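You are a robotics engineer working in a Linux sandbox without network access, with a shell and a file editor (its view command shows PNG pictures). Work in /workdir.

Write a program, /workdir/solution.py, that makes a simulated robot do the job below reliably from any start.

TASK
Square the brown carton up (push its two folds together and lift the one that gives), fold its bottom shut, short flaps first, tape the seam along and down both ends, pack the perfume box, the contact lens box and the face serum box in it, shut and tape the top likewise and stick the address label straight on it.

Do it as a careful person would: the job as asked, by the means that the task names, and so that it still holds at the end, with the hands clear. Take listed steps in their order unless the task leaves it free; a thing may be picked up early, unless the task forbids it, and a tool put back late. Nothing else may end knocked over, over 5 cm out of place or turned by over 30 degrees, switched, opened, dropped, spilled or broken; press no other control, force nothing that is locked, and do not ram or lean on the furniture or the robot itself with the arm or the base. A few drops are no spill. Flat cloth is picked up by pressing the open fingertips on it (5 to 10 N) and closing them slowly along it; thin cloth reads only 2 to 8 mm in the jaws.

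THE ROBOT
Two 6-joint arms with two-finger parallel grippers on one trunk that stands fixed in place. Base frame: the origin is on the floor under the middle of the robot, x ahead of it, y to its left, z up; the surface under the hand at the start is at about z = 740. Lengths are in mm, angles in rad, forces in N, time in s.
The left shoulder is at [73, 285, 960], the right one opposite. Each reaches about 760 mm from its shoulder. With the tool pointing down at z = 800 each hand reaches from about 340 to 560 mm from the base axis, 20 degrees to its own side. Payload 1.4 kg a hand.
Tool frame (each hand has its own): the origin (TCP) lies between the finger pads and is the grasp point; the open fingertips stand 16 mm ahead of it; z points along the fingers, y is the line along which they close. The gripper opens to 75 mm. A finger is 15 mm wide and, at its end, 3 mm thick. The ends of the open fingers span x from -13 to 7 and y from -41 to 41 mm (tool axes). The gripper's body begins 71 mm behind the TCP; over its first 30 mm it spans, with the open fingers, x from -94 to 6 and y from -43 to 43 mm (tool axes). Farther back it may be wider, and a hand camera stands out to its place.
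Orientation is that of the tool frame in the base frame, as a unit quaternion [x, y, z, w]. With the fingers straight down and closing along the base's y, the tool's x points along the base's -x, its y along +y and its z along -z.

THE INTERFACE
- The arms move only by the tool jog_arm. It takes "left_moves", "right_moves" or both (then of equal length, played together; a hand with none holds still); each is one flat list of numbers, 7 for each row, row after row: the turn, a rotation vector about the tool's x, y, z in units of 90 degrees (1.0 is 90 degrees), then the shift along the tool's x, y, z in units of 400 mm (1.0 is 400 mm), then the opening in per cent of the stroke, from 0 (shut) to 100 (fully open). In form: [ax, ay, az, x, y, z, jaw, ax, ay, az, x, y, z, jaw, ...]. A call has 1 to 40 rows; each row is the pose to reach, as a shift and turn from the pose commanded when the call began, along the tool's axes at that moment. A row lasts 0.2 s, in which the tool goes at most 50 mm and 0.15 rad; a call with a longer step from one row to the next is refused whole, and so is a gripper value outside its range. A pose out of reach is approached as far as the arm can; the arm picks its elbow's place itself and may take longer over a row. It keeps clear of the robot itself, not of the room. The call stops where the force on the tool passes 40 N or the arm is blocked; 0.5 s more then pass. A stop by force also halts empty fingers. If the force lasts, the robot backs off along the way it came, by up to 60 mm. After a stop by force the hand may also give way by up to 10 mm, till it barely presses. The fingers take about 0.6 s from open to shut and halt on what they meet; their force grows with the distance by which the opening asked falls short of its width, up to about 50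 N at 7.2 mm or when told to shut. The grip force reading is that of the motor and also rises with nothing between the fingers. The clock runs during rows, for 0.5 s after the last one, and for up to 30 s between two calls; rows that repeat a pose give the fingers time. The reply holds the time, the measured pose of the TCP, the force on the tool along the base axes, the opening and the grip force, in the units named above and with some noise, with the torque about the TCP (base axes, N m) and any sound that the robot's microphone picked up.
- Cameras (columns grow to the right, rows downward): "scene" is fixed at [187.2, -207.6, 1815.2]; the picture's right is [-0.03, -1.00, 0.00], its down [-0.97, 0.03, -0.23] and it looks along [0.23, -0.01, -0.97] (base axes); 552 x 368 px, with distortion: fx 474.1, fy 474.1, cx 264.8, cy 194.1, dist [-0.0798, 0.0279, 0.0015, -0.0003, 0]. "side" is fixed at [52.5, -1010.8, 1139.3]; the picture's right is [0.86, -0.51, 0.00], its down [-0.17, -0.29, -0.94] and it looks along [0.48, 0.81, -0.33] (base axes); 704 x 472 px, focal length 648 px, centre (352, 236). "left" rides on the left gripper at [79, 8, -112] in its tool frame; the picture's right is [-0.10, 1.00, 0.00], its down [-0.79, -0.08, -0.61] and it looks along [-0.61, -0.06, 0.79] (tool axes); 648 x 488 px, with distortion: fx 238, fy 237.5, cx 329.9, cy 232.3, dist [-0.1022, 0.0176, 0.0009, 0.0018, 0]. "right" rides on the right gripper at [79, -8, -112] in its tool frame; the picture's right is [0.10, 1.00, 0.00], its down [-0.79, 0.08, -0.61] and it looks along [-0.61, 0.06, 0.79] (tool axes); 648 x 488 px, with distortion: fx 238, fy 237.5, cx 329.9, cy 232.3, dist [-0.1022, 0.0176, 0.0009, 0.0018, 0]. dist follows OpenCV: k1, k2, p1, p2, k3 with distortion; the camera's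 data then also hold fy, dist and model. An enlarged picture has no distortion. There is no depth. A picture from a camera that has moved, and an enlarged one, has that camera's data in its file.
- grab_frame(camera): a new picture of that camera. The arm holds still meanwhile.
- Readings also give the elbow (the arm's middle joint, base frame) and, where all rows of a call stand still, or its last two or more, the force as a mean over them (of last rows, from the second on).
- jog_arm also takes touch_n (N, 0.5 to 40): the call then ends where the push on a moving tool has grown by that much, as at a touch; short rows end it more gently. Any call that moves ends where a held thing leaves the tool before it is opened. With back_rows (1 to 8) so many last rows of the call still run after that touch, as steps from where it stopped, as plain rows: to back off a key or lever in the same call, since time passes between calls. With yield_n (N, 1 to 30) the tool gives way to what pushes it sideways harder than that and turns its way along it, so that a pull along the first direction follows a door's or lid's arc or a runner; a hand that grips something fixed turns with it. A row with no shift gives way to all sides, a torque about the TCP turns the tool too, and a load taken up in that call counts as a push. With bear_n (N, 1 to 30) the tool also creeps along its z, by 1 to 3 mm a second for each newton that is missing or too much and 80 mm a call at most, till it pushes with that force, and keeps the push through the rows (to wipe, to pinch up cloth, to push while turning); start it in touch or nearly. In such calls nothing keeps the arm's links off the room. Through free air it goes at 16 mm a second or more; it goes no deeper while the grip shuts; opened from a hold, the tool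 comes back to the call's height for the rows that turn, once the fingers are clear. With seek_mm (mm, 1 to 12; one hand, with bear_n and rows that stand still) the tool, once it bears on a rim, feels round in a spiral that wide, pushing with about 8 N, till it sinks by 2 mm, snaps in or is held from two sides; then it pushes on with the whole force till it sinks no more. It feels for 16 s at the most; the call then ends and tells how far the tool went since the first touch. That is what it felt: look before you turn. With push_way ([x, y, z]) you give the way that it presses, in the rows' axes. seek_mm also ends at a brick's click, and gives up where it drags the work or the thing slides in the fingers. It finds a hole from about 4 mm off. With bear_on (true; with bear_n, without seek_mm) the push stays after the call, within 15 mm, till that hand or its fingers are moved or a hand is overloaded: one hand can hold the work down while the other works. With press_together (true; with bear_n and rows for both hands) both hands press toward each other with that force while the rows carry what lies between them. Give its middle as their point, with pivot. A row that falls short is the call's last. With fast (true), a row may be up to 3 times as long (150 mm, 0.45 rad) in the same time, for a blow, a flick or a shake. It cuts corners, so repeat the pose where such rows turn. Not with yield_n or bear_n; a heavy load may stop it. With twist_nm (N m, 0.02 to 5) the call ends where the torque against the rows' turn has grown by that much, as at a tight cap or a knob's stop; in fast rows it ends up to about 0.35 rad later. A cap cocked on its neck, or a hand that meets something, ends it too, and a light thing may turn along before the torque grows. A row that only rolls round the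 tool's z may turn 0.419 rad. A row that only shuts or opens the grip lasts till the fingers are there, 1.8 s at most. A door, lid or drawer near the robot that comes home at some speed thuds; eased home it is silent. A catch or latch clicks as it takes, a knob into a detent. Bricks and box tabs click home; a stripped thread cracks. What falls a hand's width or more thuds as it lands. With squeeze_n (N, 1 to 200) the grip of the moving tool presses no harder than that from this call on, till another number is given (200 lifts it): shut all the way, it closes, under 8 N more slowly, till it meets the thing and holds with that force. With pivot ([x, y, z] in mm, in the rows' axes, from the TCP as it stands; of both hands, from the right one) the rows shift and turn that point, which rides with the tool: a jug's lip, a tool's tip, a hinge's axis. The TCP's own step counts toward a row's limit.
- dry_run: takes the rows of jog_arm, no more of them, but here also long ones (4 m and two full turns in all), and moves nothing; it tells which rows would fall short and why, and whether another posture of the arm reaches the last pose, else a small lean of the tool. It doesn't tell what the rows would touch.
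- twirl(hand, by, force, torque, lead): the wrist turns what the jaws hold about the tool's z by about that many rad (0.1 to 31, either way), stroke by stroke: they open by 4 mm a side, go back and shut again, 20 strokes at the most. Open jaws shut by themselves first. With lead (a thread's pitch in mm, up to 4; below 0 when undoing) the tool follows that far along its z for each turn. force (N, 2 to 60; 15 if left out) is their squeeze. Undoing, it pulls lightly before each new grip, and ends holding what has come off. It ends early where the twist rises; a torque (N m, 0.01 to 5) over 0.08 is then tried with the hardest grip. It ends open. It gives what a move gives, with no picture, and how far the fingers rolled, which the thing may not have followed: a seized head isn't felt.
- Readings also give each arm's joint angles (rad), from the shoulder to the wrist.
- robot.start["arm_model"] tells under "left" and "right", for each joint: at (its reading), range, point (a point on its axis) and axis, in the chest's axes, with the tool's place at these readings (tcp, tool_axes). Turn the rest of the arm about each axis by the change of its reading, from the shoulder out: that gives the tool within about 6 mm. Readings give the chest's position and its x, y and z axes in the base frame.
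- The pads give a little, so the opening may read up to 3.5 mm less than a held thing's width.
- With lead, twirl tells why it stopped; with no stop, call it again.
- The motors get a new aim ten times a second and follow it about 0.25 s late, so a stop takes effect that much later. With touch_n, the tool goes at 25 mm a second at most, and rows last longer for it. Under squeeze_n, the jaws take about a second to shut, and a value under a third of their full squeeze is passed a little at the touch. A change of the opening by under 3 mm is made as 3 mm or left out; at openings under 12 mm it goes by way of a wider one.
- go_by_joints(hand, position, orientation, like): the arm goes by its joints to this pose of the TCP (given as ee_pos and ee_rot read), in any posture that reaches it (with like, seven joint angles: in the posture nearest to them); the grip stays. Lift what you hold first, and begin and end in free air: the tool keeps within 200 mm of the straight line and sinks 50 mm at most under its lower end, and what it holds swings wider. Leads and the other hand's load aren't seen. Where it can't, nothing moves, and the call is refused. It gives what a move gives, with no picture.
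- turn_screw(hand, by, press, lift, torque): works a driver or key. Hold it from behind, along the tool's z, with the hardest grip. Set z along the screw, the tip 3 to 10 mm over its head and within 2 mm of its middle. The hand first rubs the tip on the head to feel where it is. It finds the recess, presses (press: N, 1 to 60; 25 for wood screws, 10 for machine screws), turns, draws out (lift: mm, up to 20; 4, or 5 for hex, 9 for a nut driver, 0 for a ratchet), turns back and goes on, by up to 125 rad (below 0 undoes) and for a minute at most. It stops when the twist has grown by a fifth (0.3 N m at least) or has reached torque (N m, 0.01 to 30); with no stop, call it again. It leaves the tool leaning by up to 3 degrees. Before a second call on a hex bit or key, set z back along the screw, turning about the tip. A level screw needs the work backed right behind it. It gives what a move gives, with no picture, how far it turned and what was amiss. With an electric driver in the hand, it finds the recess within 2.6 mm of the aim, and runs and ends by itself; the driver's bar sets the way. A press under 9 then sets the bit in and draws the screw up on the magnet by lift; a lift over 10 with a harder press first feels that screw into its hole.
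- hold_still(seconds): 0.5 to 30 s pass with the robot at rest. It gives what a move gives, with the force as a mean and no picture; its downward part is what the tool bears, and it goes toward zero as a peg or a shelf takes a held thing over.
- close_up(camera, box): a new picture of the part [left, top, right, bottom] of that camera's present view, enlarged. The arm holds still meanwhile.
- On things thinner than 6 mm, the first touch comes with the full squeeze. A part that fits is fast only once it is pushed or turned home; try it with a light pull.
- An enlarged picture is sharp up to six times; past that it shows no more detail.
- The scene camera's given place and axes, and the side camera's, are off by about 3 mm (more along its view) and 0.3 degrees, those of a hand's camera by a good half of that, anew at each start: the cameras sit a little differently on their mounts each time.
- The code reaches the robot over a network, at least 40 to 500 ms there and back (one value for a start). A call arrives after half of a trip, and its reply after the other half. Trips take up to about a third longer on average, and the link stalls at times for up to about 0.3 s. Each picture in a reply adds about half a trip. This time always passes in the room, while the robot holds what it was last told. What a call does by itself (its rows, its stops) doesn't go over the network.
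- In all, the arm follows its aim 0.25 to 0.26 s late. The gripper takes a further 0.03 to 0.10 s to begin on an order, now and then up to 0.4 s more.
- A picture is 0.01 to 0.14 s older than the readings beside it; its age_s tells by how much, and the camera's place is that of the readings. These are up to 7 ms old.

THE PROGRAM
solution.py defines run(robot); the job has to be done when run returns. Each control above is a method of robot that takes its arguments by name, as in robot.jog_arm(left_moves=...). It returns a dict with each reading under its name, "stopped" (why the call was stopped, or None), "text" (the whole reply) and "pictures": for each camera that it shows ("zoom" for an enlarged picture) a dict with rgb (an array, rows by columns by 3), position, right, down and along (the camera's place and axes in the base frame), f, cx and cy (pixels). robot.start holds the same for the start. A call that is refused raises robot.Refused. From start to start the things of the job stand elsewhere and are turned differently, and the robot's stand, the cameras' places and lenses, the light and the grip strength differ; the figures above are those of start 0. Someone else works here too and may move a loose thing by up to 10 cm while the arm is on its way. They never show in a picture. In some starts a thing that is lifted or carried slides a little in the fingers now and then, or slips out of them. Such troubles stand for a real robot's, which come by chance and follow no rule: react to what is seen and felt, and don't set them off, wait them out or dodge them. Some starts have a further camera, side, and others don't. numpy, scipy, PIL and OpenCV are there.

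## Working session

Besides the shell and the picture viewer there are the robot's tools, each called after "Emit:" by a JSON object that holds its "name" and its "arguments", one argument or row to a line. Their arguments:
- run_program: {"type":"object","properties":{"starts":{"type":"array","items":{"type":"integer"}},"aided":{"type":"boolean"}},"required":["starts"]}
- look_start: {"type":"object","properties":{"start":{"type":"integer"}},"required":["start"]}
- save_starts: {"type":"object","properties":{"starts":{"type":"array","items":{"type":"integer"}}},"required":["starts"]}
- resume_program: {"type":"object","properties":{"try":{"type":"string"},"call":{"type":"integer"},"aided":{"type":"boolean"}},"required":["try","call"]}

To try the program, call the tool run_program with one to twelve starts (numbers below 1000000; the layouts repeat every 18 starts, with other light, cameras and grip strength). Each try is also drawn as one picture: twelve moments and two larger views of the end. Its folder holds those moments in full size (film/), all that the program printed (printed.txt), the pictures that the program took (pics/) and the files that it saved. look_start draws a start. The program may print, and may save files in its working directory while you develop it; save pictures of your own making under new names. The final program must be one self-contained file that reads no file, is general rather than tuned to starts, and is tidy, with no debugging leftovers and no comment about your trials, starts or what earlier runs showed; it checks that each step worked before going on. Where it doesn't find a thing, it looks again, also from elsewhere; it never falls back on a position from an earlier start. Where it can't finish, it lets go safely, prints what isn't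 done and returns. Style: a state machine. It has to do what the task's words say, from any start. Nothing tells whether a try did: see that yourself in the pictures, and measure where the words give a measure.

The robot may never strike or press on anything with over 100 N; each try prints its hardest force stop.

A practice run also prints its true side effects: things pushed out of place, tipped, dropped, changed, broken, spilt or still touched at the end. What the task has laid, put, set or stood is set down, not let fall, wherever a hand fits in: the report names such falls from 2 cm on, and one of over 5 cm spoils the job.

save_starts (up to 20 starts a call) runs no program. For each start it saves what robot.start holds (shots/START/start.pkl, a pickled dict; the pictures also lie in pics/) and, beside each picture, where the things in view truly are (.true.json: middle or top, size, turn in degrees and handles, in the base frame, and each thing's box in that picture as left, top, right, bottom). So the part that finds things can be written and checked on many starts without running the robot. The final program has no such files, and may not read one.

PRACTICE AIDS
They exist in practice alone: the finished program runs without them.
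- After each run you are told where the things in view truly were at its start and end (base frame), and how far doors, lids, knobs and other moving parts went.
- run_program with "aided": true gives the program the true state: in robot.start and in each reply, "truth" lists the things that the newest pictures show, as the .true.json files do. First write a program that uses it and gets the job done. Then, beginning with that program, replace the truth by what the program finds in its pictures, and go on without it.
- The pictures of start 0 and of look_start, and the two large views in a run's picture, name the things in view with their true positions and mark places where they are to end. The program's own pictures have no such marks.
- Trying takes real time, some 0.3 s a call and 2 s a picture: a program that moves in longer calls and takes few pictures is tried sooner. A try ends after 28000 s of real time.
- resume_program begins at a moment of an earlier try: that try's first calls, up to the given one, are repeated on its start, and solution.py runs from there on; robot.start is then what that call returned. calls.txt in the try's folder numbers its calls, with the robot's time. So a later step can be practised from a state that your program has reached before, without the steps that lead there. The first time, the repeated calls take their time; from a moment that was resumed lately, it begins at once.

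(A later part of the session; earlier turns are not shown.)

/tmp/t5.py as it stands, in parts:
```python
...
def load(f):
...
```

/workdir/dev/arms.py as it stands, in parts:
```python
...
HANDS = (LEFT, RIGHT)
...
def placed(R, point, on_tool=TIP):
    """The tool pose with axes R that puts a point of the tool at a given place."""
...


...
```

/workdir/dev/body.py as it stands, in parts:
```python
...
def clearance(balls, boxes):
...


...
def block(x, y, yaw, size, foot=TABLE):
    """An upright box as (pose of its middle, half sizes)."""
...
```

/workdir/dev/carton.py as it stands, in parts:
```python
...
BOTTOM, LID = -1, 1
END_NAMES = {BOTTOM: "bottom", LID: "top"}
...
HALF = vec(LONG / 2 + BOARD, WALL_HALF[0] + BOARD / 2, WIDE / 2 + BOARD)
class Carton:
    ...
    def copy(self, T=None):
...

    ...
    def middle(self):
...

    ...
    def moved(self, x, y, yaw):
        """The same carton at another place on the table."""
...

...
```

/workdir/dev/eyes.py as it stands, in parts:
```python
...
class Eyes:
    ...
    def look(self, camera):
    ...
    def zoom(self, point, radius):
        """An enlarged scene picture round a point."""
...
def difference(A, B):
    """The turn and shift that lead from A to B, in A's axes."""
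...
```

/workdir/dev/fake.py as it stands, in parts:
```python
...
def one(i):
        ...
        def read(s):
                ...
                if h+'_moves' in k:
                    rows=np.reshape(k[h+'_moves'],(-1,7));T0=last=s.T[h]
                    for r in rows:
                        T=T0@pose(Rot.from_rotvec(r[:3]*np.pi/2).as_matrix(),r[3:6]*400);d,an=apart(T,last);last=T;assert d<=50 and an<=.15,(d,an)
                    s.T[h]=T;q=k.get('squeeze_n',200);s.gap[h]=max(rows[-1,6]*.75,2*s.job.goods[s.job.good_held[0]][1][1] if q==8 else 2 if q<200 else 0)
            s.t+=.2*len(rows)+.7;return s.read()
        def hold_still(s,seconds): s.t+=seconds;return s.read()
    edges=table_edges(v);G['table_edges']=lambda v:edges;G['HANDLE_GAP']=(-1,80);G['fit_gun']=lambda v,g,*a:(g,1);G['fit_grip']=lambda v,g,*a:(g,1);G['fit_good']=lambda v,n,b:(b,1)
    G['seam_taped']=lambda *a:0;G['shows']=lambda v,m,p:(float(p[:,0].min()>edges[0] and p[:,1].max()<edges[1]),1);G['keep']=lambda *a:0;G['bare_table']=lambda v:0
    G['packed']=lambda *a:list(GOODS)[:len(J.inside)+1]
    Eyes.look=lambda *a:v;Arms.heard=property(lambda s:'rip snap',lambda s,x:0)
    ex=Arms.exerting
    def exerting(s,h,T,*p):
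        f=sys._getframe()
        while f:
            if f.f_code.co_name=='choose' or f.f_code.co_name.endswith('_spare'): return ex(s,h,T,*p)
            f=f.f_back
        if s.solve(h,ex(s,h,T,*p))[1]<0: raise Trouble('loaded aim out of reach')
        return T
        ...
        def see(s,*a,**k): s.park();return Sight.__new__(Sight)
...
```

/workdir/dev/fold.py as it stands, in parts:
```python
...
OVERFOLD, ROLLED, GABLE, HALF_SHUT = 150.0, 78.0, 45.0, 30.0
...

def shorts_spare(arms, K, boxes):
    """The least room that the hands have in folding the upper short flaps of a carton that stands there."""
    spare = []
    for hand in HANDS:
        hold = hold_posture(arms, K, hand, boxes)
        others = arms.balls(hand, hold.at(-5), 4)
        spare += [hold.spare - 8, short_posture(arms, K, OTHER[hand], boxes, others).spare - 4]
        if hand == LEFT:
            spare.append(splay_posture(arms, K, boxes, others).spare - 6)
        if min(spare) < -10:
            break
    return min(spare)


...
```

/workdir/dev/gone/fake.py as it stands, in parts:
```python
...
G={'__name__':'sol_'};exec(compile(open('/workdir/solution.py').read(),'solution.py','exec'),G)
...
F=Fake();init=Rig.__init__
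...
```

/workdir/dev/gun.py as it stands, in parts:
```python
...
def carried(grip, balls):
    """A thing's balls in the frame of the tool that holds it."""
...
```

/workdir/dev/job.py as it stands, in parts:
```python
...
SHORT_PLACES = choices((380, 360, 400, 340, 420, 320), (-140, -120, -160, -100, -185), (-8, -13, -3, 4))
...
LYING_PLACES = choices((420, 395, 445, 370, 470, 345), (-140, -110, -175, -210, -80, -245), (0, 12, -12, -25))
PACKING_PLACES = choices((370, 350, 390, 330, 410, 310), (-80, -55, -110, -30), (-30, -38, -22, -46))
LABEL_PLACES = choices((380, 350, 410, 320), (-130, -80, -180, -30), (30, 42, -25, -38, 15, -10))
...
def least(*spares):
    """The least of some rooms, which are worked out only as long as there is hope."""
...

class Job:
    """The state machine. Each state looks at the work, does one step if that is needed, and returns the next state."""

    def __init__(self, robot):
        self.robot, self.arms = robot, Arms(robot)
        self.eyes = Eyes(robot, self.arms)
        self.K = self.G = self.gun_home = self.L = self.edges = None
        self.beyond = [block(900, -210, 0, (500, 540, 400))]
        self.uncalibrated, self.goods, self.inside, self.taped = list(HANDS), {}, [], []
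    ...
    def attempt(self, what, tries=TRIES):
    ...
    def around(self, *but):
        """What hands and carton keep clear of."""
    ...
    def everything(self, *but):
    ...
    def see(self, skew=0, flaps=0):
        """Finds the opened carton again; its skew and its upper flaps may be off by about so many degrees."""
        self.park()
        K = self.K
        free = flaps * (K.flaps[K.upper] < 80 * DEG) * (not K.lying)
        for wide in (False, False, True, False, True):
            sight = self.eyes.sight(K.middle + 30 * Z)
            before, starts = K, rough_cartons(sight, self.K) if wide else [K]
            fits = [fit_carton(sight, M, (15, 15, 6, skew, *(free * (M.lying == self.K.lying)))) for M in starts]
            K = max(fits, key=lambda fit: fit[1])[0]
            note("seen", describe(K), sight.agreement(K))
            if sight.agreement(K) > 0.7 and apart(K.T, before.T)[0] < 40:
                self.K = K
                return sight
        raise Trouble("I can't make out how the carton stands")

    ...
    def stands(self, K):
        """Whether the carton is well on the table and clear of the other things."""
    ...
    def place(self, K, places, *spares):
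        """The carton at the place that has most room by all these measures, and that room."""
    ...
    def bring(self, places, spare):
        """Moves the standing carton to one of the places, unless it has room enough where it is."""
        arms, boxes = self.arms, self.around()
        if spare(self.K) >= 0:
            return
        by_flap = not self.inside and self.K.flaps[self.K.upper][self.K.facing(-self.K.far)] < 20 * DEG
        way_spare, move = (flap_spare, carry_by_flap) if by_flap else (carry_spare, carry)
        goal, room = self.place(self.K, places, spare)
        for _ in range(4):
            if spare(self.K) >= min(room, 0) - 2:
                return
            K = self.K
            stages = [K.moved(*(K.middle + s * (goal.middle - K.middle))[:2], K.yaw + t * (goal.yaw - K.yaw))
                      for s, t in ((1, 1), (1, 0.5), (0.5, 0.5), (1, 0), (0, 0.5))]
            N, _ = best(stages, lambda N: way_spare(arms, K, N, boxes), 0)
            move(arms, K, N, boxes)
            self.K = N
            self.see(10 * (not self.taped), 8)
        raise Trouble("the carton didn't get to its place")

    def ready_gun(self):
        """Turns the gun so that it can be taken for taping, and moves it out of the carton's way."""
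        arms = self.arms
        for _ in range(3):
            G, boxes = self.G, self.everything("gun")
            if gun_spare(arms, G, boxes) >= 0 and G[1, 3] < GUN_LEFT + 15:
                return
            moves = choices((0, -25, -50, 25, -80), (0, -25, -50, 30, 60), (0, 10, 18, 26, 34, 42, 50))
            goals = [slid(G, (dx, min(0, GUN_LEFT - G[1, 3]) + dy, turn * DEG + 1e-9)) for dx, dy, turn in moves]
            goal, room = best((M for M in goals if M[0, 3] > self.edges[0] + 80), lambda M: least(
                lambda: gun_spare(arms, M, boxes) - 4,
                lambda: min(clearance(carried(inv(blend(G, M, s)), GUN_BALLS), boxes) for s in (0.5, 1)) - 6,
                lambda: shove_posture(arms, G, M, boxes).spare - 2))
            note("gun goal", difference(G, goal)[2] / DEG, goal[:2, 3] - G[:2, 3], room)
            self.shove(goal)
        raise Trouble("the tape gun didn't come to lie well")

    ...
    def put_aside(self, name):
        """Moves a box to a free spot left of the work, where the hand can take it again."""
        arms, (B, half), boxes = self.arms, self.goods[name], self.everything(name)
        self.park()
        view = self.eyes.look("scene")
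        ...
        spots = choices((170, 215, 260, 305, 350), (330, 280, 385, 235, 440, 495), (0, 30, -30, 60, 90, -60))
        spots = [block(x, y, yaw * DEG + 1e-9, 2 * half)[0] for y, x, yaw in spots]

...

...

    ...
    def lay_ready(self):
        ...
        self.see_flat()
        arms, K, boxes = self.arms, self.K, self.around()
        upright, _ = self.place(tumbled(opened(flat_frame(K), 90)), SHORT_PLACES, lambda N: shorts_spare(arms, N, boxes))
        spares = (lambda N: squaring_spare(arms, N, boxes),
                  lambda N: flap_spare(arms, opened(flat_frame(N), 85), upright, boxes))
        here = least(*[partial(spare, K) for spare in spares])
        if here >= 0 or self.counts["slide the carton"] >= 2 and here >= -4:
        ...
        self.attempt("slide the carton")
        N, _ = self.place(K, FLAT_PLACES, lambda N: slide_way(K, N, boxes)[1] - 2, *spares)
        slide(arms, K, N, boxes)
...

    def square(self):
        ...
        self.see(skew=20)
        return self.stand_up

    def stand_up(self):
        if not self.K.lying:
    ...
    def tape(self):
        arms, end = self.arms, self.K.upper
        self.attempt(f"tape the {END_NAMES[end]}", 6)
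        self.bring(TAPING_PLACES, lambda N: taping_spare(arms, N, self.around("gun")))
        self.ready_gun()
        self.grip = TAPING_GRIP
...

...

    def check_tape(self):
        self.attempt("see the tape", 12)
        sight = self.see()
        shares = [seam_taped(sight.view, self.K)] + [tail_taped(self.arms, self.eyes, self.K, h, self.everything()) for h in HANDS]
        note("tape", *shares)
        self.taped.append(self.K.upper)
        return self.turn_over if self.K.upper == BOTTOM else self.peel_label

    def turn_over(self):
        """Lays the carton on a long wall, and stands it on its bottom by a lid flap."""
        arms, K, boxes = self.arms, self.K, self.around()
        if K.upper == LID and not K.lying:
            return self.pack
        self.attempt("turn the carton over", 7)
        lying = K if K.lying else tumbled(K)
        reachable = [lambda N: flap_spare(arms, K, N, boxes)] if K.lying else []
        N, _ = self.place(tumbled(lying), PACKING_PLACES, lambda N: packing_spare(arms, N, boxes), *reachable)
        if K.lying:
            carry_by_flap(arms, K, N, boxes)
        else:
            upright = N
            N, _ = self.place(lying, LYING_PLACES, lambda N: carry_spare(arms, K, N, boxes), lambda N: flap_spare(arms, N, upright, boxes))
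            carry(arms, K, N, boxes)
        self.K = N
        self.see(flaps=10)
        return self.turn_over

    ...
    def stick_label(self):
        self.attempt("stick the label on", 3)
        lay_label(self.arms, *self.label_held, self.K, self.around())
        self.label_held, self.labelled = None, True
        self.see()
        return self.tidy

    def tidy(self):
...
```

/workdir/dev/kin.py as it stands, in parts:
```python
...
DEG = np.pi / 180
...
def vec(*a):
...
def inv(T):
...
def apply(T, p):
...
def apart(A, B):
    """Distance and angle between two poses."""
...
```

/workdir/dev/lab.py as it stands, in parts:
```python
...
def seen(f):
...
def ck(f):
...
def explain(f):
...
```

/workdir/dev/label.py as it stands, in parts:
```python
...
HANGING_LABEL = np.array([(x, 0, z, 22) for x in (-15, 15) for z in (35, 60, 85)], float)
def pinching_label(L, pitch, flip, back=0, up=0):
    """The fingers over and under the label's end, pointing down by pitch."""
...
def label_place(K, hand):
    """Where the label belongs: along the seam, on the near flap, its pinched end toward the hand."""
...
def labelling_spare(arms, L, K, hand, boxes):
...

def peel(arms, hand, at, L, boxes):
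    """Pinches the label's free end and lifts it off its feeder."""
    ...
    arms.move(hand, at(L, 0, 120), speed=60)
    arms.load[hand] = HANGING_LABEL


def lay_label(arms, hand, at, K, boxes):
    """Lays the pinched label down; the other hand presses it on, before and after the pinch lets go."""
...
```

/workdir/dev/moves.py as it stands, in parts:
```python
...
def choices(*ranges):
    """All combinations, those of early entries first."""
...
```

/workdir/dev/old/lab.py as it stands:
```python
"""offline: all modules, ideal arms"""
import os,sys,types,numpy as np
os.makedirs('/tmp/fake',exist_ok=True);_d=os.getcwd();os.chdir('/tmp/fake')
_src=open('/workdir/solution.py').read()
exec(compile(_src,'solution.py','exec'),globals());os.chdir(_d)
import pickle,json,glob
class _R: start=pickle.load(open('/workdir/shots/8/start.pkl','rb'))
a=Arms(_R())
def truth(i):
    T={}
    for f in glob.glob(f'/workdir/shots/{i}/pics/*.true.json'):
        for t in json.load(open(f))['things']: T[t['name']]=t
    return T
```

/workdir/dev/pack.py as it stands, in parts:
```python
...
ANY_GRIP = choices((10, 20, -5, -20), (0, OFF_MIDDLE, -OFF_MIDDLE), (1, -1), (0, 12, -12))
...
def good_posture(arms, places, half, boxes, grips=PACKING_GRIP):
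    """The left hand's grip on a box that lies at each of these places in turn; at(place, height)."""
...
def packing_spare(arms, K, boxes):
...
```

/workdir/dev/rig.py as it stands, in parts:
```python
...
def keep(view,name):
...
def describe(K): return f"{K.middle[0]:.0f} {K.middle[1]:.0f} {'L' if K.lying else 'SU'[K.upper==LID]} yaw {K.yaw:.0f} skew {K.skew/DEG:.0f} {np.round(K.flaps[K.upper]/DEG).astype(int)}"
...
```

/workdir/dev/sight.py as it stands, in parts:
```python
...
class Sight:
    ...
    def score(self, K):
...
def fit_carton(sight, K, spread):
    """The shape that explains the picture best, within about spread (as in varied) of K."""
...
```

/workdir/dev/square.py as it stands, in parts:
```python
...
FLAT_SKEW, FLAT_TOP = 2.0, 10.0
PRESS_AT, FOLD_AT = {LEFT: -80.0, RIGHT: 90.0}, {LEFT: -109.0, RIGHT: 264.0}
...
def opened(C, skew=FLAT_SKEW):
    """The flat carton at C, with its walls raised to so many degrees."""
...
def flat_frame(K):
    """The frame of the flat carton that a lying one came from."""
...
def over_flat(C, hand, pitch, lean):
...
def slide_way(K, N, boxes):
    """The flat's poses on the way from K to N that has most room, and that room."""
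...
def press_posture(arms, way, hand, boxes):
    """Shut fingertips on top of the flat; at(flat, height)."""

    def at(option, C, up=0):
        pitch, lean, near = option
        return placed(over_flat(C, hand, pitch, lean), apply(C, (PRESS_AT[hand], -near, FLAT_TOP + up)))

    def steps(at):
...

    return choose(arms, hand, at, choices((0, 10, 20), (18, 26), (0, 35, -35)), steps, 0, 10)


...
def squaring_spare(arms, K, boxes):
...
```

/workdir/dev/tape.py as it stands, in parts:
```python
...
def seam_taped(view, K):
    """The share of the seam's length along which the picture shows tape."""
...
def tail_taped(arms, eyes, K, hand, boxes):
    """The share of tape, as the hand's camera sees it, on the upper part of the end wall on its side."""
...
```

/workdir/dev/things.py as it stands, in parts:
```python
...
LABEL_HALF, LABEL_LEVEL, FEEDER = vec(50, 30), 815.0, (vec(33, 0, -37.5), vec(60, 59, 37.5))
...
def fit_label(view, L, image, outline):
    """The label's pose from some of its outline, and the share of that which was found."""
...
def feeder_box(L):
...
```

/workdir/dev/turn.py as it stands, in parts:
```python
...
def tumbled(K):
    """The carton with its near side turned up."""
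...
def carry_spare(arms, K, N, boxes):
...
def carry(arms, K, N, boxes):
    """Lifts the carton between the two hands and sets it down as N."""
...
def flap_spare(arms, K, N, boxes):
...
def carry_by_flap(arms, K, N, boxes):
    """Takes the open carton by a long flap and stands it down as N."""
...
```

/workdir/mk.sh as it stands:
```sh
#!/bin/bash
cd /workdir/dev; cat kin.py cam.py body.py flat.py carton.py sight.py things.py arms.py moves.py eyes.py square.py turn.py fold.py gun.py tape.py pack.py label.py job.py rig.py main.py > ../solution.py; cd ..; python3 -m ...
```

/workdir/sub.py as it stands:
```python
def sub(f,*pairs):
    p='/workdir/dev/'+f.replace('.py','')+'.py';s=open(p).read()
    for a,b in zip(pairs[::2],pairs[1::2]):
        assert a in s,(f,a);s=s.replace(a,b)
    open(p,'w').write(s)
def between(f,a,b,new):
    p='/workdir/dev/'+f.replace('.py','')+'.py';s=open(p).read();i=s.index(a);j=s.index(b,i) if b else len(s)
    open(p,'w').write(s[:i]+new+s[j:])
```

```bash
cd /workdir; cat dev/pack.py; cat > /tmp/d1.py <<'E'
exec(open('/workdir/dev/lab.py').read())
for i in (17,):
    J=ck(f'/tmp/fake{i}/clear_table_12.ck');arms=J.arms;name='perfume box';B,half=J.goods[name];boxes=J.everything(name)
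    print(B[:2,3],np.arctan2(B[1,0],B[0,0])/DEG,{k[:4]:(v[0][:2,3],round(np.arctan2(v[0][1,0],v[0][0,0])/DEG)) for k,v in J.goods.items()})
    explain(lambda:good_posture(arms,[B],half,boxes,ANY_GRIP))
    for x,y,yaw in ((330,260,0),(385,260,0),(280,260,0),(440,260,0),(495,215,0)):
        S=block(x,y,yaw*DEG+1e-9,2*half)[0];along=np.linspace(-1, 1, 5) * half[0]
        print(x,y,round(clearance(carried(inv(S), np.array([(x, 0, 0, half[1]) for x in along])), boxes) - 24),good_posture(arms, [S], half, boxes).spare - 4,good_posture(arms, [B, S], half, boxes, ANY_GRIP).spare - 1)
E
python3 /tmp/d1.py
```

```text
# ---------------------------------------------------------------- the goods

FLOOR, OFF_MIDDLE, PACKING_PITCH = TABLE + 2 * BOARD, 30.0, 20.0
OVER_CARTON = TABLE + 225
# Grips on a box, as (pitch, distance from its middle, end toward the camera, roll).
PACKING_GRIP = [(PACKING_PITCH, OFF_MIDDLE, end, 0) for end in (1, -1)]
ANY_GRIP = choices((10, 20, -5, -20), (0, OFF_MIDDLE, -OFF_MIDDLE), (1, -1), (0, 12, -12))
# For each box in turn: where it goes in across the carton, and where the fingers then begin to sweep it aside.
LANES, MIDDLE_LANE = ((12, -16), (-12, 20), (5, None)), 5.0


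def over(axis, point, pitch, roll=0.0):
    """The tool over a point, its camera toward a level axis and its top leaning away from that by pitch."""
    return pose(rot(axis, roll * DEG + 1e-9) @ rot(np.cross(Z, axis), -pitch * DEG + 1e-9) @ frame(-Z, axis), point)


def grip_height(half):
    return max(2 * half[2] - 8, 22)


def good_posture(arms, places, half, boxes, grips=PACKING_GRIP):
    """The left hand's grip on a box that lies at each of these places in turn; at(place, height)."""

    def at(option, B, up=0):
        pitch, off, end, roll = option
        point = B[:3, 3] + (grip_height(half) - half[2] + up) * Z
        return over(end * B[:3, 0], point + off * end * B[:3, 0], pitch, roll)

    return choose(arms, LEFT, at, grips,
                  lambda at: [(at(B, up), boxes, []) for B in places for up in (0, 70)], 2 * half[1] + 22, 8)


def pick(arms, eyes, name, box, at, boxes):
    """Lifts a box. Returns it as it lay."""
    arms.grip(LEFT, min(2 * box[1][1] + 24, STROKE), squeeze_n=200)
    arms.travel(LEFT, at(box[0], 70), boxes + [box], keep=15, guarded=False)
    (B, half), share = fit_good(eyes.look(LEFT), name, box)
    note("good", name, B[:2, 3] - box[0][:2, 3], half, share)
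    if share < 0.4 or apart(B, box[0])[0] > 20:
        raise Trouble(f"the {name} isn't where it was")
    arms.move(LEFT, at(B, 40), at(B), speed=70)
    arms.settle({LEFT: at(B)}, tries=1)
    arms.grip(LEFT, 0, squeeze_n=8)
    note("gripped", arms.gap(LEFT))
    if abs(arms.gap(LEFT) - 2 * half[1] + 1) > 6:
        raise Trouble(f"the fingers missed the {name}")
    arms.load[LEFT] = carried(inv(B) @ at(B), np.array([(x, 0, 0, 23) for x in np.linspace(-1, 1, 4) * (half[0] - 18)]))
    if arms.move(LEFT, at(B, 70), speed=80):
        raise Trouble(f"the {name} left the hand")
    return B, half


def let_go(arms, opening):
    arms.grip(LEFT, opening, squeeze_n=200)
    arms.load[LEFT] = None


def set_aside(arms, at, B, half, boxes):
    """Sets the held box down on the table at B."""
    arms.travel(LEFT, at(B, 70), boxes, keep=15, guarded=False)
    arms.settle({LEFT: at(B, 70)}, tries=1)
    arms.shift(LEFT, -70 * Z, speed=50)
    let_go(arms, 2 * half[1] + 20)
    arms.shift(LEFT, 70 * Z, speed=80)


def in_carton(K, across, z):
    """The left hand in the open carton, so far beyond its middle."""
    point = vec(*K.middle[:2], z) + across * K.far - (OFF_MIDDLE + 3) * K.left
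    return over(-K.left, point, PACKING_PITCH, 10 + 0.38 * across)


def packing_spare(arms, K, boxes):
    sides = K.without(*[(BOTTOM, i) for i in range(4)])
    steps = [(in_carton(K, across, z), boxes, sides) for across in (12, -12) for z in (OVER_CARTON, 860, FLOOR + 24)]
    return score(arms, LEFT, steps, 46, None, 20, -np.inf) - 2


def put_in(arms, K, half, lane, boxes):
    """Sets the held box down in the carton, and sweeps it to a long wall unless it is the last."""
    across, beside = lane
    height = FLOOR + grip_height(half)
    arms.travel(LEFT, in_carton(K, across, OVER_CARTON), boxes + K.panels(), keep=10)
    arms.settle({LEFT: in_carton(K, across, OVER_CARTON)}, tries=1)
    trim = arms.aim(LEFT) @ inv(in_carton(K, across, OVER_CARTON))

    def go(*stops, **options):
        return arms.move(LEFT, *[trim @ in_carton(K, *stop) for stop in stops], **options)

    for up in (48, 38, 28, 18, 9, 0):
        if go((across, height + up), speed=70) or arms.miss(LEFT, in_carton(K, across, height + up))[2] > 5:
            break
    note("in", arms.miss(LEFT, in_carton(K, across, height)), arms.gap(LEFT))
    let_go(arms, 2 * half[1] + 9)
    if beside is not None:
        go((across, FLOOR + 58), speed=60)
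        arms.grip(LEFT, 0)
        go((beside, FLOOR + 58), (beside, FLOOR + 26), speed=50)
        go((MIDDLE_LANE, FLOOR + 26), speed=30, jaws={LEFT: 40})
        arms.grip(LEFT, 56)
        arms.grip(LEFT, 48)
    go((MIDDLE_LANE, OVER_CARTON), speed=100)


def packed(view, K):
    """The goods that a picture shows in the carton, where the walls' light makes them browner."""
    inside = face(pose(frame(Z, K.left), K.middle), -95, 95, -70, 70, -15)
    shaded = {name: 0.7 * vec(*colour) + 0.3 * vec(*BROWN_BOARD, 0) for name, (colour, _) in GOODS.items()}
    return [name for name in GOODS if shows(view, view.mask(GOODS[name][0]) | view.mask(shaded[name]), inside)[0] > 0.03]
[ 331. -109.] 164.0 {'face': (array([440., 170.]), 90), 'cont': (array([344., 150.]), 179), 'perf': (array([ 331., -109.]), 164)}
left ((10, 30.0, 1, 12),) 8
  0 reach 36 j3 avoid 60(box8,ball33) touch 26(box0,ball0) own 214 
  1 reach 21 j3 avoid 86(box4,ball16) touch 96(box0,ball0) own 198 
330 260 19 4 -26.574430415974636
385 260 -3 2.8464243630509074 -26.574430415974636
280 260 40 4 -26.574430415974636
440 260 -3 -4.052465772867218 -27.635768131965484
495 215 -48 -50.41907278173357 -32.28559816348519
```

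```bash
cd /workdir; cat dev/sight.py dev/eyes.py; ls runs/078_start8 | tr '\n' ' '
```

```text
# ---------------------------------------------------------------- finding the opened carton's shape in a picture

CORNERS = np.array(list(product((-1, 1), repeat=3)), float)
RIM, RIM_WAY = edge_points([(-1, -1, 0), (1, -1, 0), (1, 1, 0), (-1, 1, 0), (-1, -1, 0)], 2 / 14.5)


def covered(view, balls):
    """The pixels that balls cover."""
    mask = np.zeros(view.size[::-1], np.uint8)
    depths = (balls[:, :3] - view.T[:3, 3]) @ view.T[:3, 2]
    for px, radius, depth in zip(view.project(balls[:, :3]), balls[:, 3], depths):
        cv2.circle(mask, tuple(int(v) for v in px), int((radius + 8) * view.f[0] / max(depth, 50)), 1, -1)
    return mask > 0


class Sight:
    """Tells how well a carton's shape explains an enlarged picture."""

    def __init__(self, view, hidden):
        self.view = view
        self.px_mm = view.f[0] / (view.T[2, 3] - TABLE - 100)
        off = np.linalg.norm(view.chroma - np.float32(BROWN_BOARD), axis=2) / np.linalg.norm(BROWN_BOARD)
        self.brown = np.where(hidden | (view.grey < 0.1), 0, np.clip((0.62 - off) * 6, -1, 1)).astype(np.float32)
        for colour in (PINK, BLUE, GREEN):
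            self.brown[cv2.dilate(view.mask(colour).astype(np.uint8), np.ones((5, 5))) > 0] = 0
        lit = np.percentile(view.grey[self.brown > 0], 75) if self.brown.max() > 0 else 1.0
        self.deep = np.where(hidden, 0, np.maximum(np.clip((0.6 - view.grey / lit) * 10, -1, 1), -self.brown)).astype(np.float32)
        logs = np.log(view.level + 0.08)
        dx, dy = (cv2.Sobel(logs, -1, *order) / 8 for order in ((1, 0), (0, 1)))
        self.slopes = cv2.GaussianBlur(np.dstack([(a * b).mean(2) for a, b in ((dx, dx), (dx, dy), (dy, dy))]), (0, 0), self.px_mm)
        self.open = (~hidden).astype(np.float32)

    def fill(self, shapes):
        """The pixels that the hulls of some sets of points cover."""
        mask = np.zeros(self.brown.shape, np.uint8)
        for px in self.view.project(shapes):
            cv2.fillConvexPoly(mask, cv2.convexHull((px * 16).astype(np.int32)), 1, shift=4)
        return mask

    def outline(self, K, T, half):
        """The pixels that the carton covers, and those where its inside shows down to the lower creases."""
        corners = np.einsum("pij,pcj->pci", T[:, :3, :3], CORNERS * half[:, None]) + T[:, None, :3, 3]
        upper, lower = (corners[4:8], corners[8:]) if K.upper == BOTTOM else (corners[8:], corners[4:8])
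        front, walls = self.fill(np.vstack([corners[:4], upper])), corners[:4].reshape(-1, 3)
        whole = front | self.fill(lower) | self.fill(walls[None])
        return whole, self.fill(walls[walls[:, 2] < K.middle[2]][None]) & (1 - front) * (not K.lying)

    def rims(self, T, half):
        """For points round each panel: how clear an edge the picture has there, and whether they are in view."""
        points = np.einsum("pij,pcj->pci", T[:, :3, :3], RIM * half[:, None]) + T[:, None, :3, 3]
        px = self.view.project(points)
        tangent = self.view.project(points + np.einsum("pij,cj->pci", T[:, :3, :3], RIM_WAY)) - px
        length = np.linalg.norm(tangent, axis=2) + 1e-6
        u, v = tangent[..., 1] / length, -tangent[..., 0] / length
        xx, xy, yy = np.moveaxis(self.view.at(self.slopes, px), 2, 0)
        across = np.sqrt(np.maximum(xx * u * u + 2 * xy * u * v + yy * v * v, 0)) * self.px_mm
        eye = np.einsum("pji,pj->pi", T[:, :3, :3], self.view.T[:3, 3] - T[:, :3, 3])
        local = np.einsum("qji,pcqj->pcqi", T[:, :3, :3], points[:, :, None] - T[:, :3, 3])
        share = local[..., 2] / (local[..., 2] - eye[:, 2] + 1e-9)
        hit = local[..., :2] + share[..., None] * (eye[:, :2] - local[..., :2])
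        behind = (share > 1e-3) & (share < 1) & (np.abs(hit) < half[:, :2] + 1).all(3)
        weight = ~behind.any(2) * self.view.at(self.open, px) * length / self.px_mm * (np.abs(RIM_WAY) @ half.T).T / 7
        return across / (across + 0.05), weight

    def score(self, K):
        T, half = (np.array(a) for a in zip(*K.panels()))
        whole, inside = self.outline(K, T, half)
        area = (cv2.sumElems(self.brown * whole)[0] + 0.3 * cv2.sumElems(self.deep * inside)[0]) / self.px_mm ** 2
        clear, weight = self.rims(T[4:], half[4:])
        return area + 8 * ((clear - 0.4) * weight).sum()

    def agreement(self, K):
        """The share of the brown near the carton that its outline covers, less the share of that outline that isn't brown."""
        mask, _ = self.outline(K, *(np.array(a) for a in zip(*K.panels())))
        size = int(24 * self.px_mm) | 1
        ring = cv2.dilate(mask, np.ones((size, size), np.uint8)) > mask
        rim = mask > cv2.erode(mask, np.ones((size, size), np.uint8))
        return (self.brown[rim].sum() - self.brown[ring].sum()) / (np.abs(self.brown[rim | ring]).sum() + 1)


def varied(K, x):
    """The carton shifted by x[0:2], turned by x[2], skewed by x[3], and with its upper flaps bent by x[4:8] (mm, degrees)."""
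    N = K.copy(slid(K.T, vec(x[0], x[1], x[2] * DEG + 1e-9)))
    N.skew = K.skew + x[3] * DEG
    N.flaps[K.upper] += np.asarray(x[4:]) * DEG
    return N.set_down() if K.lying else N


def fit_carton(sight, K, spread):
    """The shape that explains the picture best, within about spread (as in varied) of K."""
    spread = np.array(spread, float)
    free = np.flatnonzero(spread)

    def value(x):
        return sight.score(varied(K, x)) - 60 * ((x[free] / spread[free]) ** 2).sum()

    def climb(x, steps, sizes):
        top = value(x)
        for size, count in sizes:
            for _ in range(8):
                before = top
                for step in steps:
                    wide = 1 if step[:3].any() else count
                    for trial in [x + n * size * step for n in range(-wide, wide + 1) if n]:
                        trial_value = value(trial)
                        if trial_value > top:
                            top, x = trial_value, trial
                if top - before < 5:
                    break
        return top, x

    single = list(np.eye(8)[free] * vec(1, 1, 0.6, 1, 1, 1, 1, 1))
    upright = (spread[4:] > 0) & (K.flaps[K.upper] < 60 * DEG)
    rims_kept = [np.r_[way[:2], 0, 0, upright * [K.T[:3, :3] @ K.wall(i)[2] @ way / (FLAP * DEG) for i in range(4)]]
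                 for way in (X, Y)]
    _, rough = climb(np.zeros(8), single[:3], ((16, 1), (6, 1), (3, 1)))
    starts = [rough + np.r_[8 * way[:2], np.zeros(6)] for way in (0 * X, K.far, -K.far, K.left, -K.left)]
    _, x = max((climb(x, (single + rims_kept)[::-1], ((3, 8), (2, 1))) for x in starts), key=lambda found: found[0])
    top, x = climb(x, single + rims_kept, ((2, 4), (1, 1), (0.5, 1)))
    return varied(K, x), top


def rough_cartons(sight, K):
    """For the carton as it stood, and toppled either way: the place and yaw on the table that explain the picture best."""
    count, _, sizes, middles = cv2.connectedComponentsWithStats((sight.brown > 0.5).astype(np.uint8))
    if count < 2:
        return [K]
    found = []
    for turn in (0, 1, -1):
        M = K.set_down(turned(K.T, K.left, turn * np.pi / 2 + 1e-9, K.middle))
        x, y, _ = sight.view.on_level(middles[1 + np.argmax(sizes[1:, cv2.CC_STAT_AREA])], M.middle[2] + 20)[0]
        found.append(max((M.moved(x, y, yaw) for yaw in range(-84, 85, 12)), key=sight.score))
    return found


def displaced(sight, K):
    """Whether the picture is clearly better explained by the carton standing somewhat elsewhere."""
    steps = [(far * np.cos(a), far * np.sin(a), 0) for far in (24, 60) for a in np.arange(8) * np.pi / 4] + [(0, 0, 14), (0, 0, -14)]
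    return max(sight.score(varied(K, np.r_[step, np.zeros(5)])) for step in steps) > sight.score(K) + 800

# ---------------------------------------------------------------- cameras and calibration

FIX_SPREAD = np.r_[np.full(6, 2.5 * DEG), 10, 10, 6]
MODEL_SPREAD = np.r_[np.full(3, 0.25 * DEG), np.full(3, 1.2)]


class Eyes:
    """Takes pictures and gives each its camera's true pose."""

    def __init__(self, robot, arms):
        self.robot, self.arms = robot, arms
        pictures = robot.start["pictures"]
        self.mount = {h: inv(arms.raw(h)) @ View(pictures[h]).T for h in HANDS}
        self.lens = {name: View(pictures[name]) for name in (*HANDS, "scene")}
        self.white = {}

    def look(self, camera):
        reply = self.robot.grab_frame(camera=camera)
        data = reply["pictures"][camera]
        if camera not in HANDS:
            view = View(data)
            self.white[camera] = view.white
            return view
        raw = View(data, white=np.ones(3)).T @ inv(self.mount[camera])
        view = View(data, self.arms.true(camera, raw) @ self.mount[camera])
        view.raw, view.mount = raw, self.mount[camera]
        view.hidden = own_hand(view, self.arms.gap(camera))
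        return view

    def zoom(self, point, radius):
        """An enlarged scene picture round a point."""
        lens = self.lens["scene"]
        middle = lens.project(point)
        half = radius * lens.f[0] / np.linalg.norm(lens.T[:3, 3] - point) * vec(1.3, 1)
        box = np.r_[np.maximum(middle - half, 0), np.minimum(middle + half, lens.size)]
        reply = self.robot.close_up(camera="scene", box=[int(v) for v in box])
        return View(reply["pictures"]["zoom"], white=self.white["scene"])

    def sight(self, point):
        """An enlarged picture for finding the carton in, but for what the arms hide."""
        view = self.zoom(point, 200)
        balls = []
        for hand in HANDS:
            _, joints, _ = chain(hand, self.arms.solve(hand, self.arms.at(hand))[0])
            balls += [self.arms.balls(hand), [np.r_[joints[1] + s * (joints[2] - joints[1]), 45] for s in np.linspace(0, 1, 6)]]
        return Sight(view, covered(view, np.vstack(balls)))

    def go_looking(self, hand, point, way, distances, boxes):
        """Takes the hand to where its camera sees a point, looking about that way."""
        arms, others = self.arms, self.arms.balls(OTHER[hand])
        tilts = [np.eye(3)] + [rot(axis, a * DEG) for a in (15, 30) for axis in (-Y, X, -X, Y)]
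        for tilt, distance, yaw in choices(tilts, distances, sorted(range(-180, 180, 20), key=abs)):
            sight = tilt @ unit(way)
            T = pose(frame(sight, rot(Z, yaw * DEG + 0.01) @ -Y) @ rot(X, -0.3), point - sight * distance) @ inv(self.mount[hand])
            if arms.solve(hand, T)[1] > 0.1 and arms.room(hand, T, boxes, others, STROKE) > 25:
                arms.grip(hand, STROKE, squeeze_n=200)
                return arms.travel(hand, T, boxes, guarded=False)
        raise Trouble(f"the {hand} camera can't get a view")

    def viewpoints(self, hand, middle, boxes, count=7):
        """Poses from which the hand's camera sees a point, unlike enough to tell all joint offsets apart."""
        arms, others = self.arms, self.arms.balls(OTHER[hand])
        poses = []
        for _ in range(4000):
            R = down(*arms.random.uniform((-100, -40, -55), (100, 40, 55)))
            sight = R @ unit(vec(-0.33, 0, 1.0))
            T = placed(R, middle - sight * arms.random.uniform(250, 360), self.mount[hand][:3, 3])
            if sight[2] < -0.6 and 200 < T[0, 3] < 540 and arms.solve(hand, T)[1] > 0.15:
                if arms.room(hand, T, boxes, others) > 60:
                    poses.append((T, self.sensitivity(hand, T)))
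            if len(poses) == 60:
                break
        known, chosen = np.eye(9), []
        for _ in range(min(count, len(poses))):
            T, J = poses.pop(int(np.argmax([np.linalg.slogdet(known + J.T @ J)[1] for _, J in poses])))
            known += J.T @ J
            chosen.append(T)
        return sorted(chosen, key=lambda T: arms.solve(hand, T)[0][5])

    def sensitivity(self, hand, T):
        base = self.arms.true(hand, T, np.zeros(9)) @ self.mount[hand]
        moved = [self.arms.true(hand, T, step) @ self.mount[hand] for step in np.diag(FIX_SPREAD) / 10]
        return np.array([difference(base, M) / MODEL_SPREAD for M in moved]).T * 10

    def calibrate(self, hand, sights):
        """Fits the arm's offsets to sights: (tool pose read, camera pose seen, that fit's normal matrix).

        Returns each sight's misfit.
        """
        spreads = [np.linalg.inv(normal / 9 + 1e-6 * np.eye(6)) + np.diag(MODEL_SPREAD ** 2) for _, _, normal in sights]
        weights = [np.linalg.inv(np.linalg.cholesky(spread)) for spread in spreads]

        def misses(x):
            rows = [weight @ difference(seen, self.arms.true(hand, raw, x * FIX_SPREAD) @ self.mount[hand])
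                    for (raw, seen, _), weight in zip(sights, weights)]
            return np.concatenate(rows + [x])

        fit = least_squares(misses, self.arms.fix[hand] / FIX_SPREAD, loss="soft_l1", f_scale=2.0)
        self.arms.fix[hand] = fit.x * FIX_SPREAD
        return np.linalg.norm(fit.fun[:-9].reshape(-1, 6), axis=1)


def difference(A, B):
    """The turn and shift that lead from A to B, in A's axes."""
    D = inv(A) @ B
    return np.r_[rotvec(D[:3, :3]), D[:3, 3]]
calls.txt check_tape_725.ck film film.png fold_longs_579.ck fold_longs_617.ck log.txt peel_label_735.ck pics printed.txt see001.pkl see002.pkl see003.pkl see004.pkl see007.pkl solution.py tidy_782.ck v001_see.png v002_see.png v003_see.png v004_see.png v005_tail.png v006_tail.png v007_see.png v008_end.png v009_end.png 
```

```bash
cd /workdir; cat > /tmp/e.py <<'E'
from sub import *
sub('square','''        pitch, lean, near = option
        return placed(over_flat(C, hand, pitch, lean), apply(C, (PRESS_AT[hand], -near, FLAT_TOP + up)))
''','''        pitch, lean, near, inset = option
        return placed(over_flat(C, hand, pitch, lean), apply(C, (PRESS_AT[hand] + inset, -near, FLAT_TOP + up)))
''','choices((0, 10, 20), (18, 26), (0, 35, -35)), steps, 0, 10)\n','''choices((0, 10, 20), (18, 26), (0, 35, -35), (0, 30, 55)), steps, 0, 10)


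def sliding_spare(arms, K, N, boxes):
    way, room = slide_way(K, N, boxes)
    return min(room, *(press_posture(arms, way, h, boxes).spare for h in HANDS)) - 2
''')
sub('job','''spots = [block(x, y, yaw * DEG + 1e-9, 2 * half)[0] for y, x, yaw in spots]''',
'''spots = [block(x, y, (yaw + end) * DEG + 1e-9, 2 * half)[0] for y, x, yaw in spots for end in (0, 180)]''',
'''        K = self.K
        free = flaps * (K.flaps[K.upper] < 80 * DEG) * (not K.lying)
        for wide in''','''        K = self.K
        for wide in''',
'''            fits = [fit_carton(sight, M, (15, 15, 6, skew, *(free * (M.lying == self.K.lying)))) for M in starts]
''','''            starts += [sprung(M) for M in starts if M.upper not in self.taped and M.flaps[M.upper][0] > 80 * DEG]
            fits = [fit_carton(sight, M, (15, 15, 6, skew, *(flaps * (M.flaps[M.upper] < 80 * DEG) * (not M.lying)))) for M in starts]
''',
'''        goal, room = self.place(self.K, places, spare)
''','''        goal, room = self.place(self.K, places, spare, lambda N: way_spare(arms, N, N, boxes))
''',
'''    def ready_gun(self):''','''    def stand(self, places, spare):
        """Stands the lying carton up: at one of the places if a hand can take it there, else about where it lies."""
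        arms, K, boxes = self.arms, self.K, self.around()
        reach = partial(flap_spare, arms, K, boxes=boxes)
        N, _ = self.place(tumbled(K), places, reach, spare)
        if reach(N) < -2:
            N, _ = self.place(tumbled(K), near(K), reach)
        carry_by_flap(arms, K, N, boxes)
        self.K = N
        self.see(10 * (not self.taped), 10)

    def ready_gun(self):''',
'''class Job:''','''def near(K):
    """Places round the one that the carton has."""
    return choices(K.middle[0] + vec(0, -20, 20, -40, 40), K.middle[1] + vec(0, 30, -30, 60), K.yaw + vec(0, -10, 10, -20))


class Job:''')
between('job','''        upright, _ = self.place(tumbled(opened''','''        here = least(''','''
        def standing_spare(N):
            squared = opened(flat_frame(N), 85)
            return flap_spare(arms, squared, tumbled(squared), boxes)

        spares = lambda N: squaring_spare(arms, N, boxes), standing_spare
''')
sub('job','lambda N: slide_way(K, N, boxes)[1] - 2, *spares)','*spares, lambda N: sliding_spare(arms, K, N, boxes))')
between('job','''        arms, K, boxes = self.arms, self.K, self.around()
        N, _ = self.place(tumbled(K), SHORT_PLACES''','''        return self.stand_up

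    def fold_shorts''','''        self.stand(SHORT_PLACES, lambda N: shorts_spare(self.arms, N, self.around()))
''')
between('job','''        lying = K if K.lying else tumbled(K)''','''        return self.turn_over

    def pack''','''        if K.lying:
            self.stand(PACKING_PLACES, lambda N: packing_spare(arms, N, boxes))
        else:
            N, room = self.place(tumbled(K), LYING_PLACES + near(K), lambda N: carry_spare(arms, K, N, boxes),
                                 lambda N: flap_spare(arms, N, tumbled(N), boxes))
            carry(arms, K, N, boxes)
            self.K = N
            self.see()
''')
between('job','''    def check_tape(self):''','''    def turn_over''','''    def check_tape(self):
        self.attempt("see the tape", 12)
        view = self.see(flaps=10).view
        arms, K = self.arms, self.K
        shares = [seam_taped(view, K) * (K.flaps[K.upper][0] > 80 * DEG)]
        for hand in HANDS:
            with suppress(Trouble):
                shares.append(tail_taped(arms, self.eyes, K, hand, self.everything()))
        note("tape", *shares)
        if min(shares) < 0.5:
            print(f"The tape on the {END_NAMES[K.upper]} isn't whole; I lay another strip.")
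            return self.tape
        self.taped.append(K.upper)
        return self.turn_over if K.upper == BOTTOM else self.peel_label

''')
sub('job','''        lay_label(self.arms, *self.label_held, self.K, self.around())
        self.label_held, self.labelled = None, True
        self.see()
        return self.tidy
''','''        hand, at = self.label_held
        lay_label(self.arms, hand, at, self.K, self.around())
        self.label_held = None
        self.see()
        slant = label_slant(self.eyes.zoom(self.K.middle + HALF[1] * Z, 120), self.K, hand)
        note("slant", slant)
        if slant is None:
            return self.peel_label
        self.labelled = slant < 8
        return self.tidy
''')
sub('fold','''def shorts_spare(''','''def sprung(K):
    """The carton with its upper long flaps sprung half open."""
    N = K.copy()
    N.flaps[K.upper][[0, 2]] = (GABLE + 10) * DEG
    return N


def shorts_spare(''')
open('dev/label.py','a').write('''

def label_slant(view, K, hand):
    """By how many degrees the label on the carton is askew, or None if the picture shows none there."""
    (a, b), P = LABEL_HALF, label_place(K, hand)
    solid = cv2.morphologyEx(view.grey, cv2.MORPH_CLOSE, np.ones((7, 7), np.uint8))
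    L, share = fit_label(view, P, solid, ((-a, -b), (a, -b), (a, b), (-a, b), (-a, -b)))
    note("label on", difference(P, L)[3:], share); keep(view, "label")
    return apart(P, L)[1] / DEG if share > 0.4 else None
''')
sub('label','''    arms.load[hand] = HANGING_LABEL
''','''    arms.load[hand] = HANGING_LABEL
    keep(eyes.look(hand), "held")
''','def peel(arms, hand,','def peel(arms, eyes, hand,')
sub('job','peel(arms, hand, at','peel(arms, self.eyes, hand, at')
E
python3 /tmp/e.py; ./mk.sh; sed -i "s/G\['seam_taped'\]=lambda \*a:0;/G['seam_taped']=G['tail_taped']=G['label_slant']=lambda *a:1;/" dev/fake.py
cat > /tmp/d1.py <<'E'
exec(open('/workdir/dev/lab.py').read())
note=lambda *a:print(*a);keep=lambda *a:0
S,K=seen('runs/078_start8/see007.pkl');print(describe(K),[label_slant(S.view,K,h) for h in HANDS])
S,K=seen('runs/078_start8/see004.pkl');print(describe(K),[label_slant(S.view,K,h) for h in HANDS])
print(S.score(K),S.score(sprung(K)),fit_carton(S,K,(15,15,6,0,0,0,0,0))[1],fit_carton(S,sprung(K),(15,15,6,0,10,0,10,0))[1],describe(fit_carton(S,sprung(K),(15,15,6,0,10,0,10,0))[0]))
S,K=seen('runs/078_start8/see003.pkl');print(describe(K));F=K.copy();F.flaps[K.upper][:]=np.pi/2
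print(fit_carton(S,F,(15,15,6,0,0,0,0,0))[1],fit_carton(S,sprung(F),(15,15,6,0,10,0,10,0))[1])
E
python3 /tmp/d1.py; OMP_NUM_THREADS=1 python3 dev/fake.py 0 5 1 17 3 9| cut -c1-300
```

```text
label on [-1.3  2.7  0. ] 1.0
label on [ 1.3 -2.7  0. ] 1.0
364 -140 U yaw 39 skew 90 [90 90 90 90] [np.float64(0.5028837061440335), np.float64(0.5028837076022483)]
label on [0. 0. 0.] 0.0
label on [0. 0. 0.] 0.0
364 -138 U yaw 39 skew 90 [90 90 90 90] [None, None]
13983.397678994157 14719.74301764853 13983.39767908033 15340.622861977921 363 -137 U yaw 39 skew 90 [54 90 35 90]
365 -139 U yaw 39 skew 90 [43 87 44 87]
30476.676661066776 33676.083056073025
0 cpu 21 sim 1127 place 320 -30 U yaw 30 skew 90 [90 90 90 90] -4.9 | !! need take the label -4 ((38, 1),) | !! peel_label no room to take the label ['need_', 'need'] 524
5 cpu 29 sim 1057 place 380 -130 U yaw 30 skew 90 [90 90 90 90] -6.4 | !! need take the label -5 ((22, -1),) | !! peel_label no room to take the label ['need_', 'need'] 494
1 cpu 28 sim 1172 aside face serum box [385. 305.] -1.4 | aside face serum box [385. 305.] -1.8 | !! 63, in one
17 cpu 16 sim 1152 !! 63, in one
3 cpu 19 sim 1137 !! 63, in one
9 cpu 18 sim 1066 aside face serum box [440. 170.] -1.2 | place 350 -130 U yaw 42 skew 90 [90 90 90 90] -10.0 | !! need take the label -11 ((38, 1),) | !! peel_label no room to take the label ['need_', 'need'] 501
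```

```bash
cd /workdir; cat > /tmp/e.py <<'E'
from sub import *
sub('job','''            starts += [sprung(M) for M in starts if M.upper not in self.taped and M.flaps[M.upper][0] > 80 * DEG]
''','',
'''        view = self.see(flaps=10).view
''','''        view = self.see().view
''','''seam_taped(view, K) * (K.flaps[K.upper][0] > 80 * DEG)]''','seam_taped(view, K)]',
'''        self.attempt(f"tape the {END_NAMES[end]}", 6)
''','''        self.attempt(f"tape the {END_NAMES[end]}", 6)
        self.K.flaps[end][::2] = np.minimum(self.K.flaps[end][::2], (GABLE + 10) * DEG)
''')
between('fold','def sprung(K)','def shorts_spare(','')
E
python3 /tmp/e.py; ./mk.sh; tail -12 /tmp/fake1/log.txt | cut -c1-150; ls /tmp/fake{0,5,9}/peel*; sed -n 1,30p dev/things.py
```

```text
    try: state=state()
               ~~~~~^^
  File "solution.py", line 2752, in stick_label
    slant = label_slant(self.eyes.zoom(self.K.middle + HALF[1] * Z, 120), self.K, hand)
                        ~~~~~~~~~~~~~~^^^^^^^^^^^^^^^^^^^^^^^^^^^^^^^^^^
  File "solution.py", line 1154, in zoom
    reply = self.robot.close_up(camera="scene", box=[int(v) for v in box])
  File "solution.py", line 2842, in f
    r=getattr(s.r,k)(**kw)
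      ~~~~~~~^^^^^^^
AttributeError: 'Fake' object has no attribute 'close_up'

/tmp/fake0/peel_label_511.ck
/tmp/fake5/peel_label_494.ck
/tmp/fake9/peel_label_501.ck

# ---------------------------------------------------------------- the table, the goods and the label in pictures

GOODS = {"face serum box": (GREEN, vec(92, 34, 34)), "contact lens box": (BLUE, vec(96, 44, 26)),
         "perfume box": (PINK, vec(88, 46, 36))}
# The label's frame: origin in its middle, x along it away from the end that overhangs its feeder, z up.
LABEL_HALF, LABEL_LEVEL, FEEDER = vec(50, 30), 815.0, (vec(33, 0, -37.5), vec(60, 59, 37.5))


def shows(view, mask, points):
    """The share of the points in view that lie in a mask, and the share that are in view."""
    px = view.project(points)
    px = px[view.inside(px, 1)].round().astype(int)
    if view.hidden is not None:
        px = px[~view.hidden[px[:, 1], px[:, 0]]]
    return mask[px[:, 1], px[:, 0]].sum() / max(len(px), 1), len(px) / len(points)


def face(T, x0, x1, y0, y1, z):
    """Points on a rectangle of a thing."""
    return apply(T, [(x, y, z) for x in np.linspace(x0, x1, 12) for y in np.linspace(y0, y1, 7)])


def bare_table(view):
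    return (np.linalg.norm(view.chroma, axis=2) < 0.09) & (view.grey > 0.74)


def table_edges(view):
    """The x of the table's front edge and the y of its left one, or of where it goes out of sight."""
    plan = Plan(view, TABLE, 4.0, (120, -700), (700, 560))
```

```bash
cd /workdir; sed -i "s/Eyes.look=lambda \*a:v;/Eyes.look=Eyes.zoom=lambda *a:v;/" dev/fake.py; cat > /tmp/d1.py <<'E'
exec(open('/workdir/dev/lab.py').read())
for i in (0,5,9):
    J=ck(f'/tmp/fake{i}/peel_label*.ck');arms=J.arms;K=J.K;L=J.L;boxes=J.around('feeder')
    print(i,describe(K),'L',L[:2,3],round(np.arctan2(L[1,0],L[0,0])/DEG),J.edges,J.G[:2,3])
    for h in HANDS:
        for flip in (1,-1):
            print(' ',h,flip,[round(score(arms,h,[(pinching_label(L,p,flip,*s),boxes,[feeder_box(L)]) for s in ((45,0),(0,0),(0,120))],26,None,30,-99)) for p in (15,22,30,38,46)])
    rows=[]
    for p in LABEL_PLACES:
        N=K.moved(*p)
        if J.stands(N):
            sp=[labelling_spare(arms,L,N,h,boxes) for h in HANDS];rows.append((round(max(sp)),p,np.argmax(sp),round(carry_spare(arms,N,N,J.around())) if max(sp)>-6 else None))
    print(sorted(rows,key=lambda r:-r[0])[:8])
E
python3 /tmp/d1.py | sed 's/np.int64//g'
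```

```text
0 385 -170 U yaw 43 skew 90 [90 90 90 90] L [507. -85.] 19 [156.  334.4] [ 431. -640.]
  left 1 [-41, -49, -60, -72, -83]
  left -1 [-93, -100, -102, -102, -100]
  right 1 [-35, 0, 23, 30, 30]
  right -1 [-20, 14, 30, 30, 30]
[(-5, (320, -30, 30), (1), 6), (-7, (320, -30, 15), (1), None), (-9, (320, -30, -10), (1), None), (-10, (380, -130, 15), (1), None), (-10, (350, -130, 15), (1), None), (-10, (350, -180, -25), (1), None), (-10, (380, -180, 15), (1), None), (-10, (350, -80, 15), (1), None)]
5 385 -140 U yaw 43 skew 90 [90 90 90 90] L [508.  10.] 0 [196. 364.] [ 527. -564.]
  left 1 [25, 30, 30, 30, 30]
  left -1 [13, 0, -11, -18, -23]
  right 1 [10, -3, -15, -23, -27]
  right -1 [27, 30, 30, 30, 30]
[(-6, (380, -130, 30), (0), None), (-6, (380, -130, 42), (0), None), (-6, (350, -130, 30), (0), None), (-6, (380, -180, 30), (0), None), (-6, (350, -130, 42), (0), None), (-6, (410, -130, 30), (0), None), (-6, (380, -180, 42), (0), None), (-6, (350, -130, -25), (0), None)]
9 365 -140 U yaw 38 skew 90 [90 90 90 90] L [508. -18.] 7 [216. 364.] [ 430. -600.]
  left 1 [30, 30, 30, 30, 30]
  left -1 [-9, -26, -39, -46, -50]
  right 1 [2, 17, 9, 3, -1]
  right -1 [15, 30, 30, 30, 30]
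[(-10, (380, -130, 30), (0), None), (-10, (380, -130, 42), (0), None), (-10, (380, -80, 30), (0), None), (-10, (350, -130, 30), (0), None), (-10, (380, -180, 30), (0), None), (-10, (350, -130, 42), (0), None), (-10, (350, -80, 30), (0), None), (-10, (350, -130, -25), (1), None)]
```

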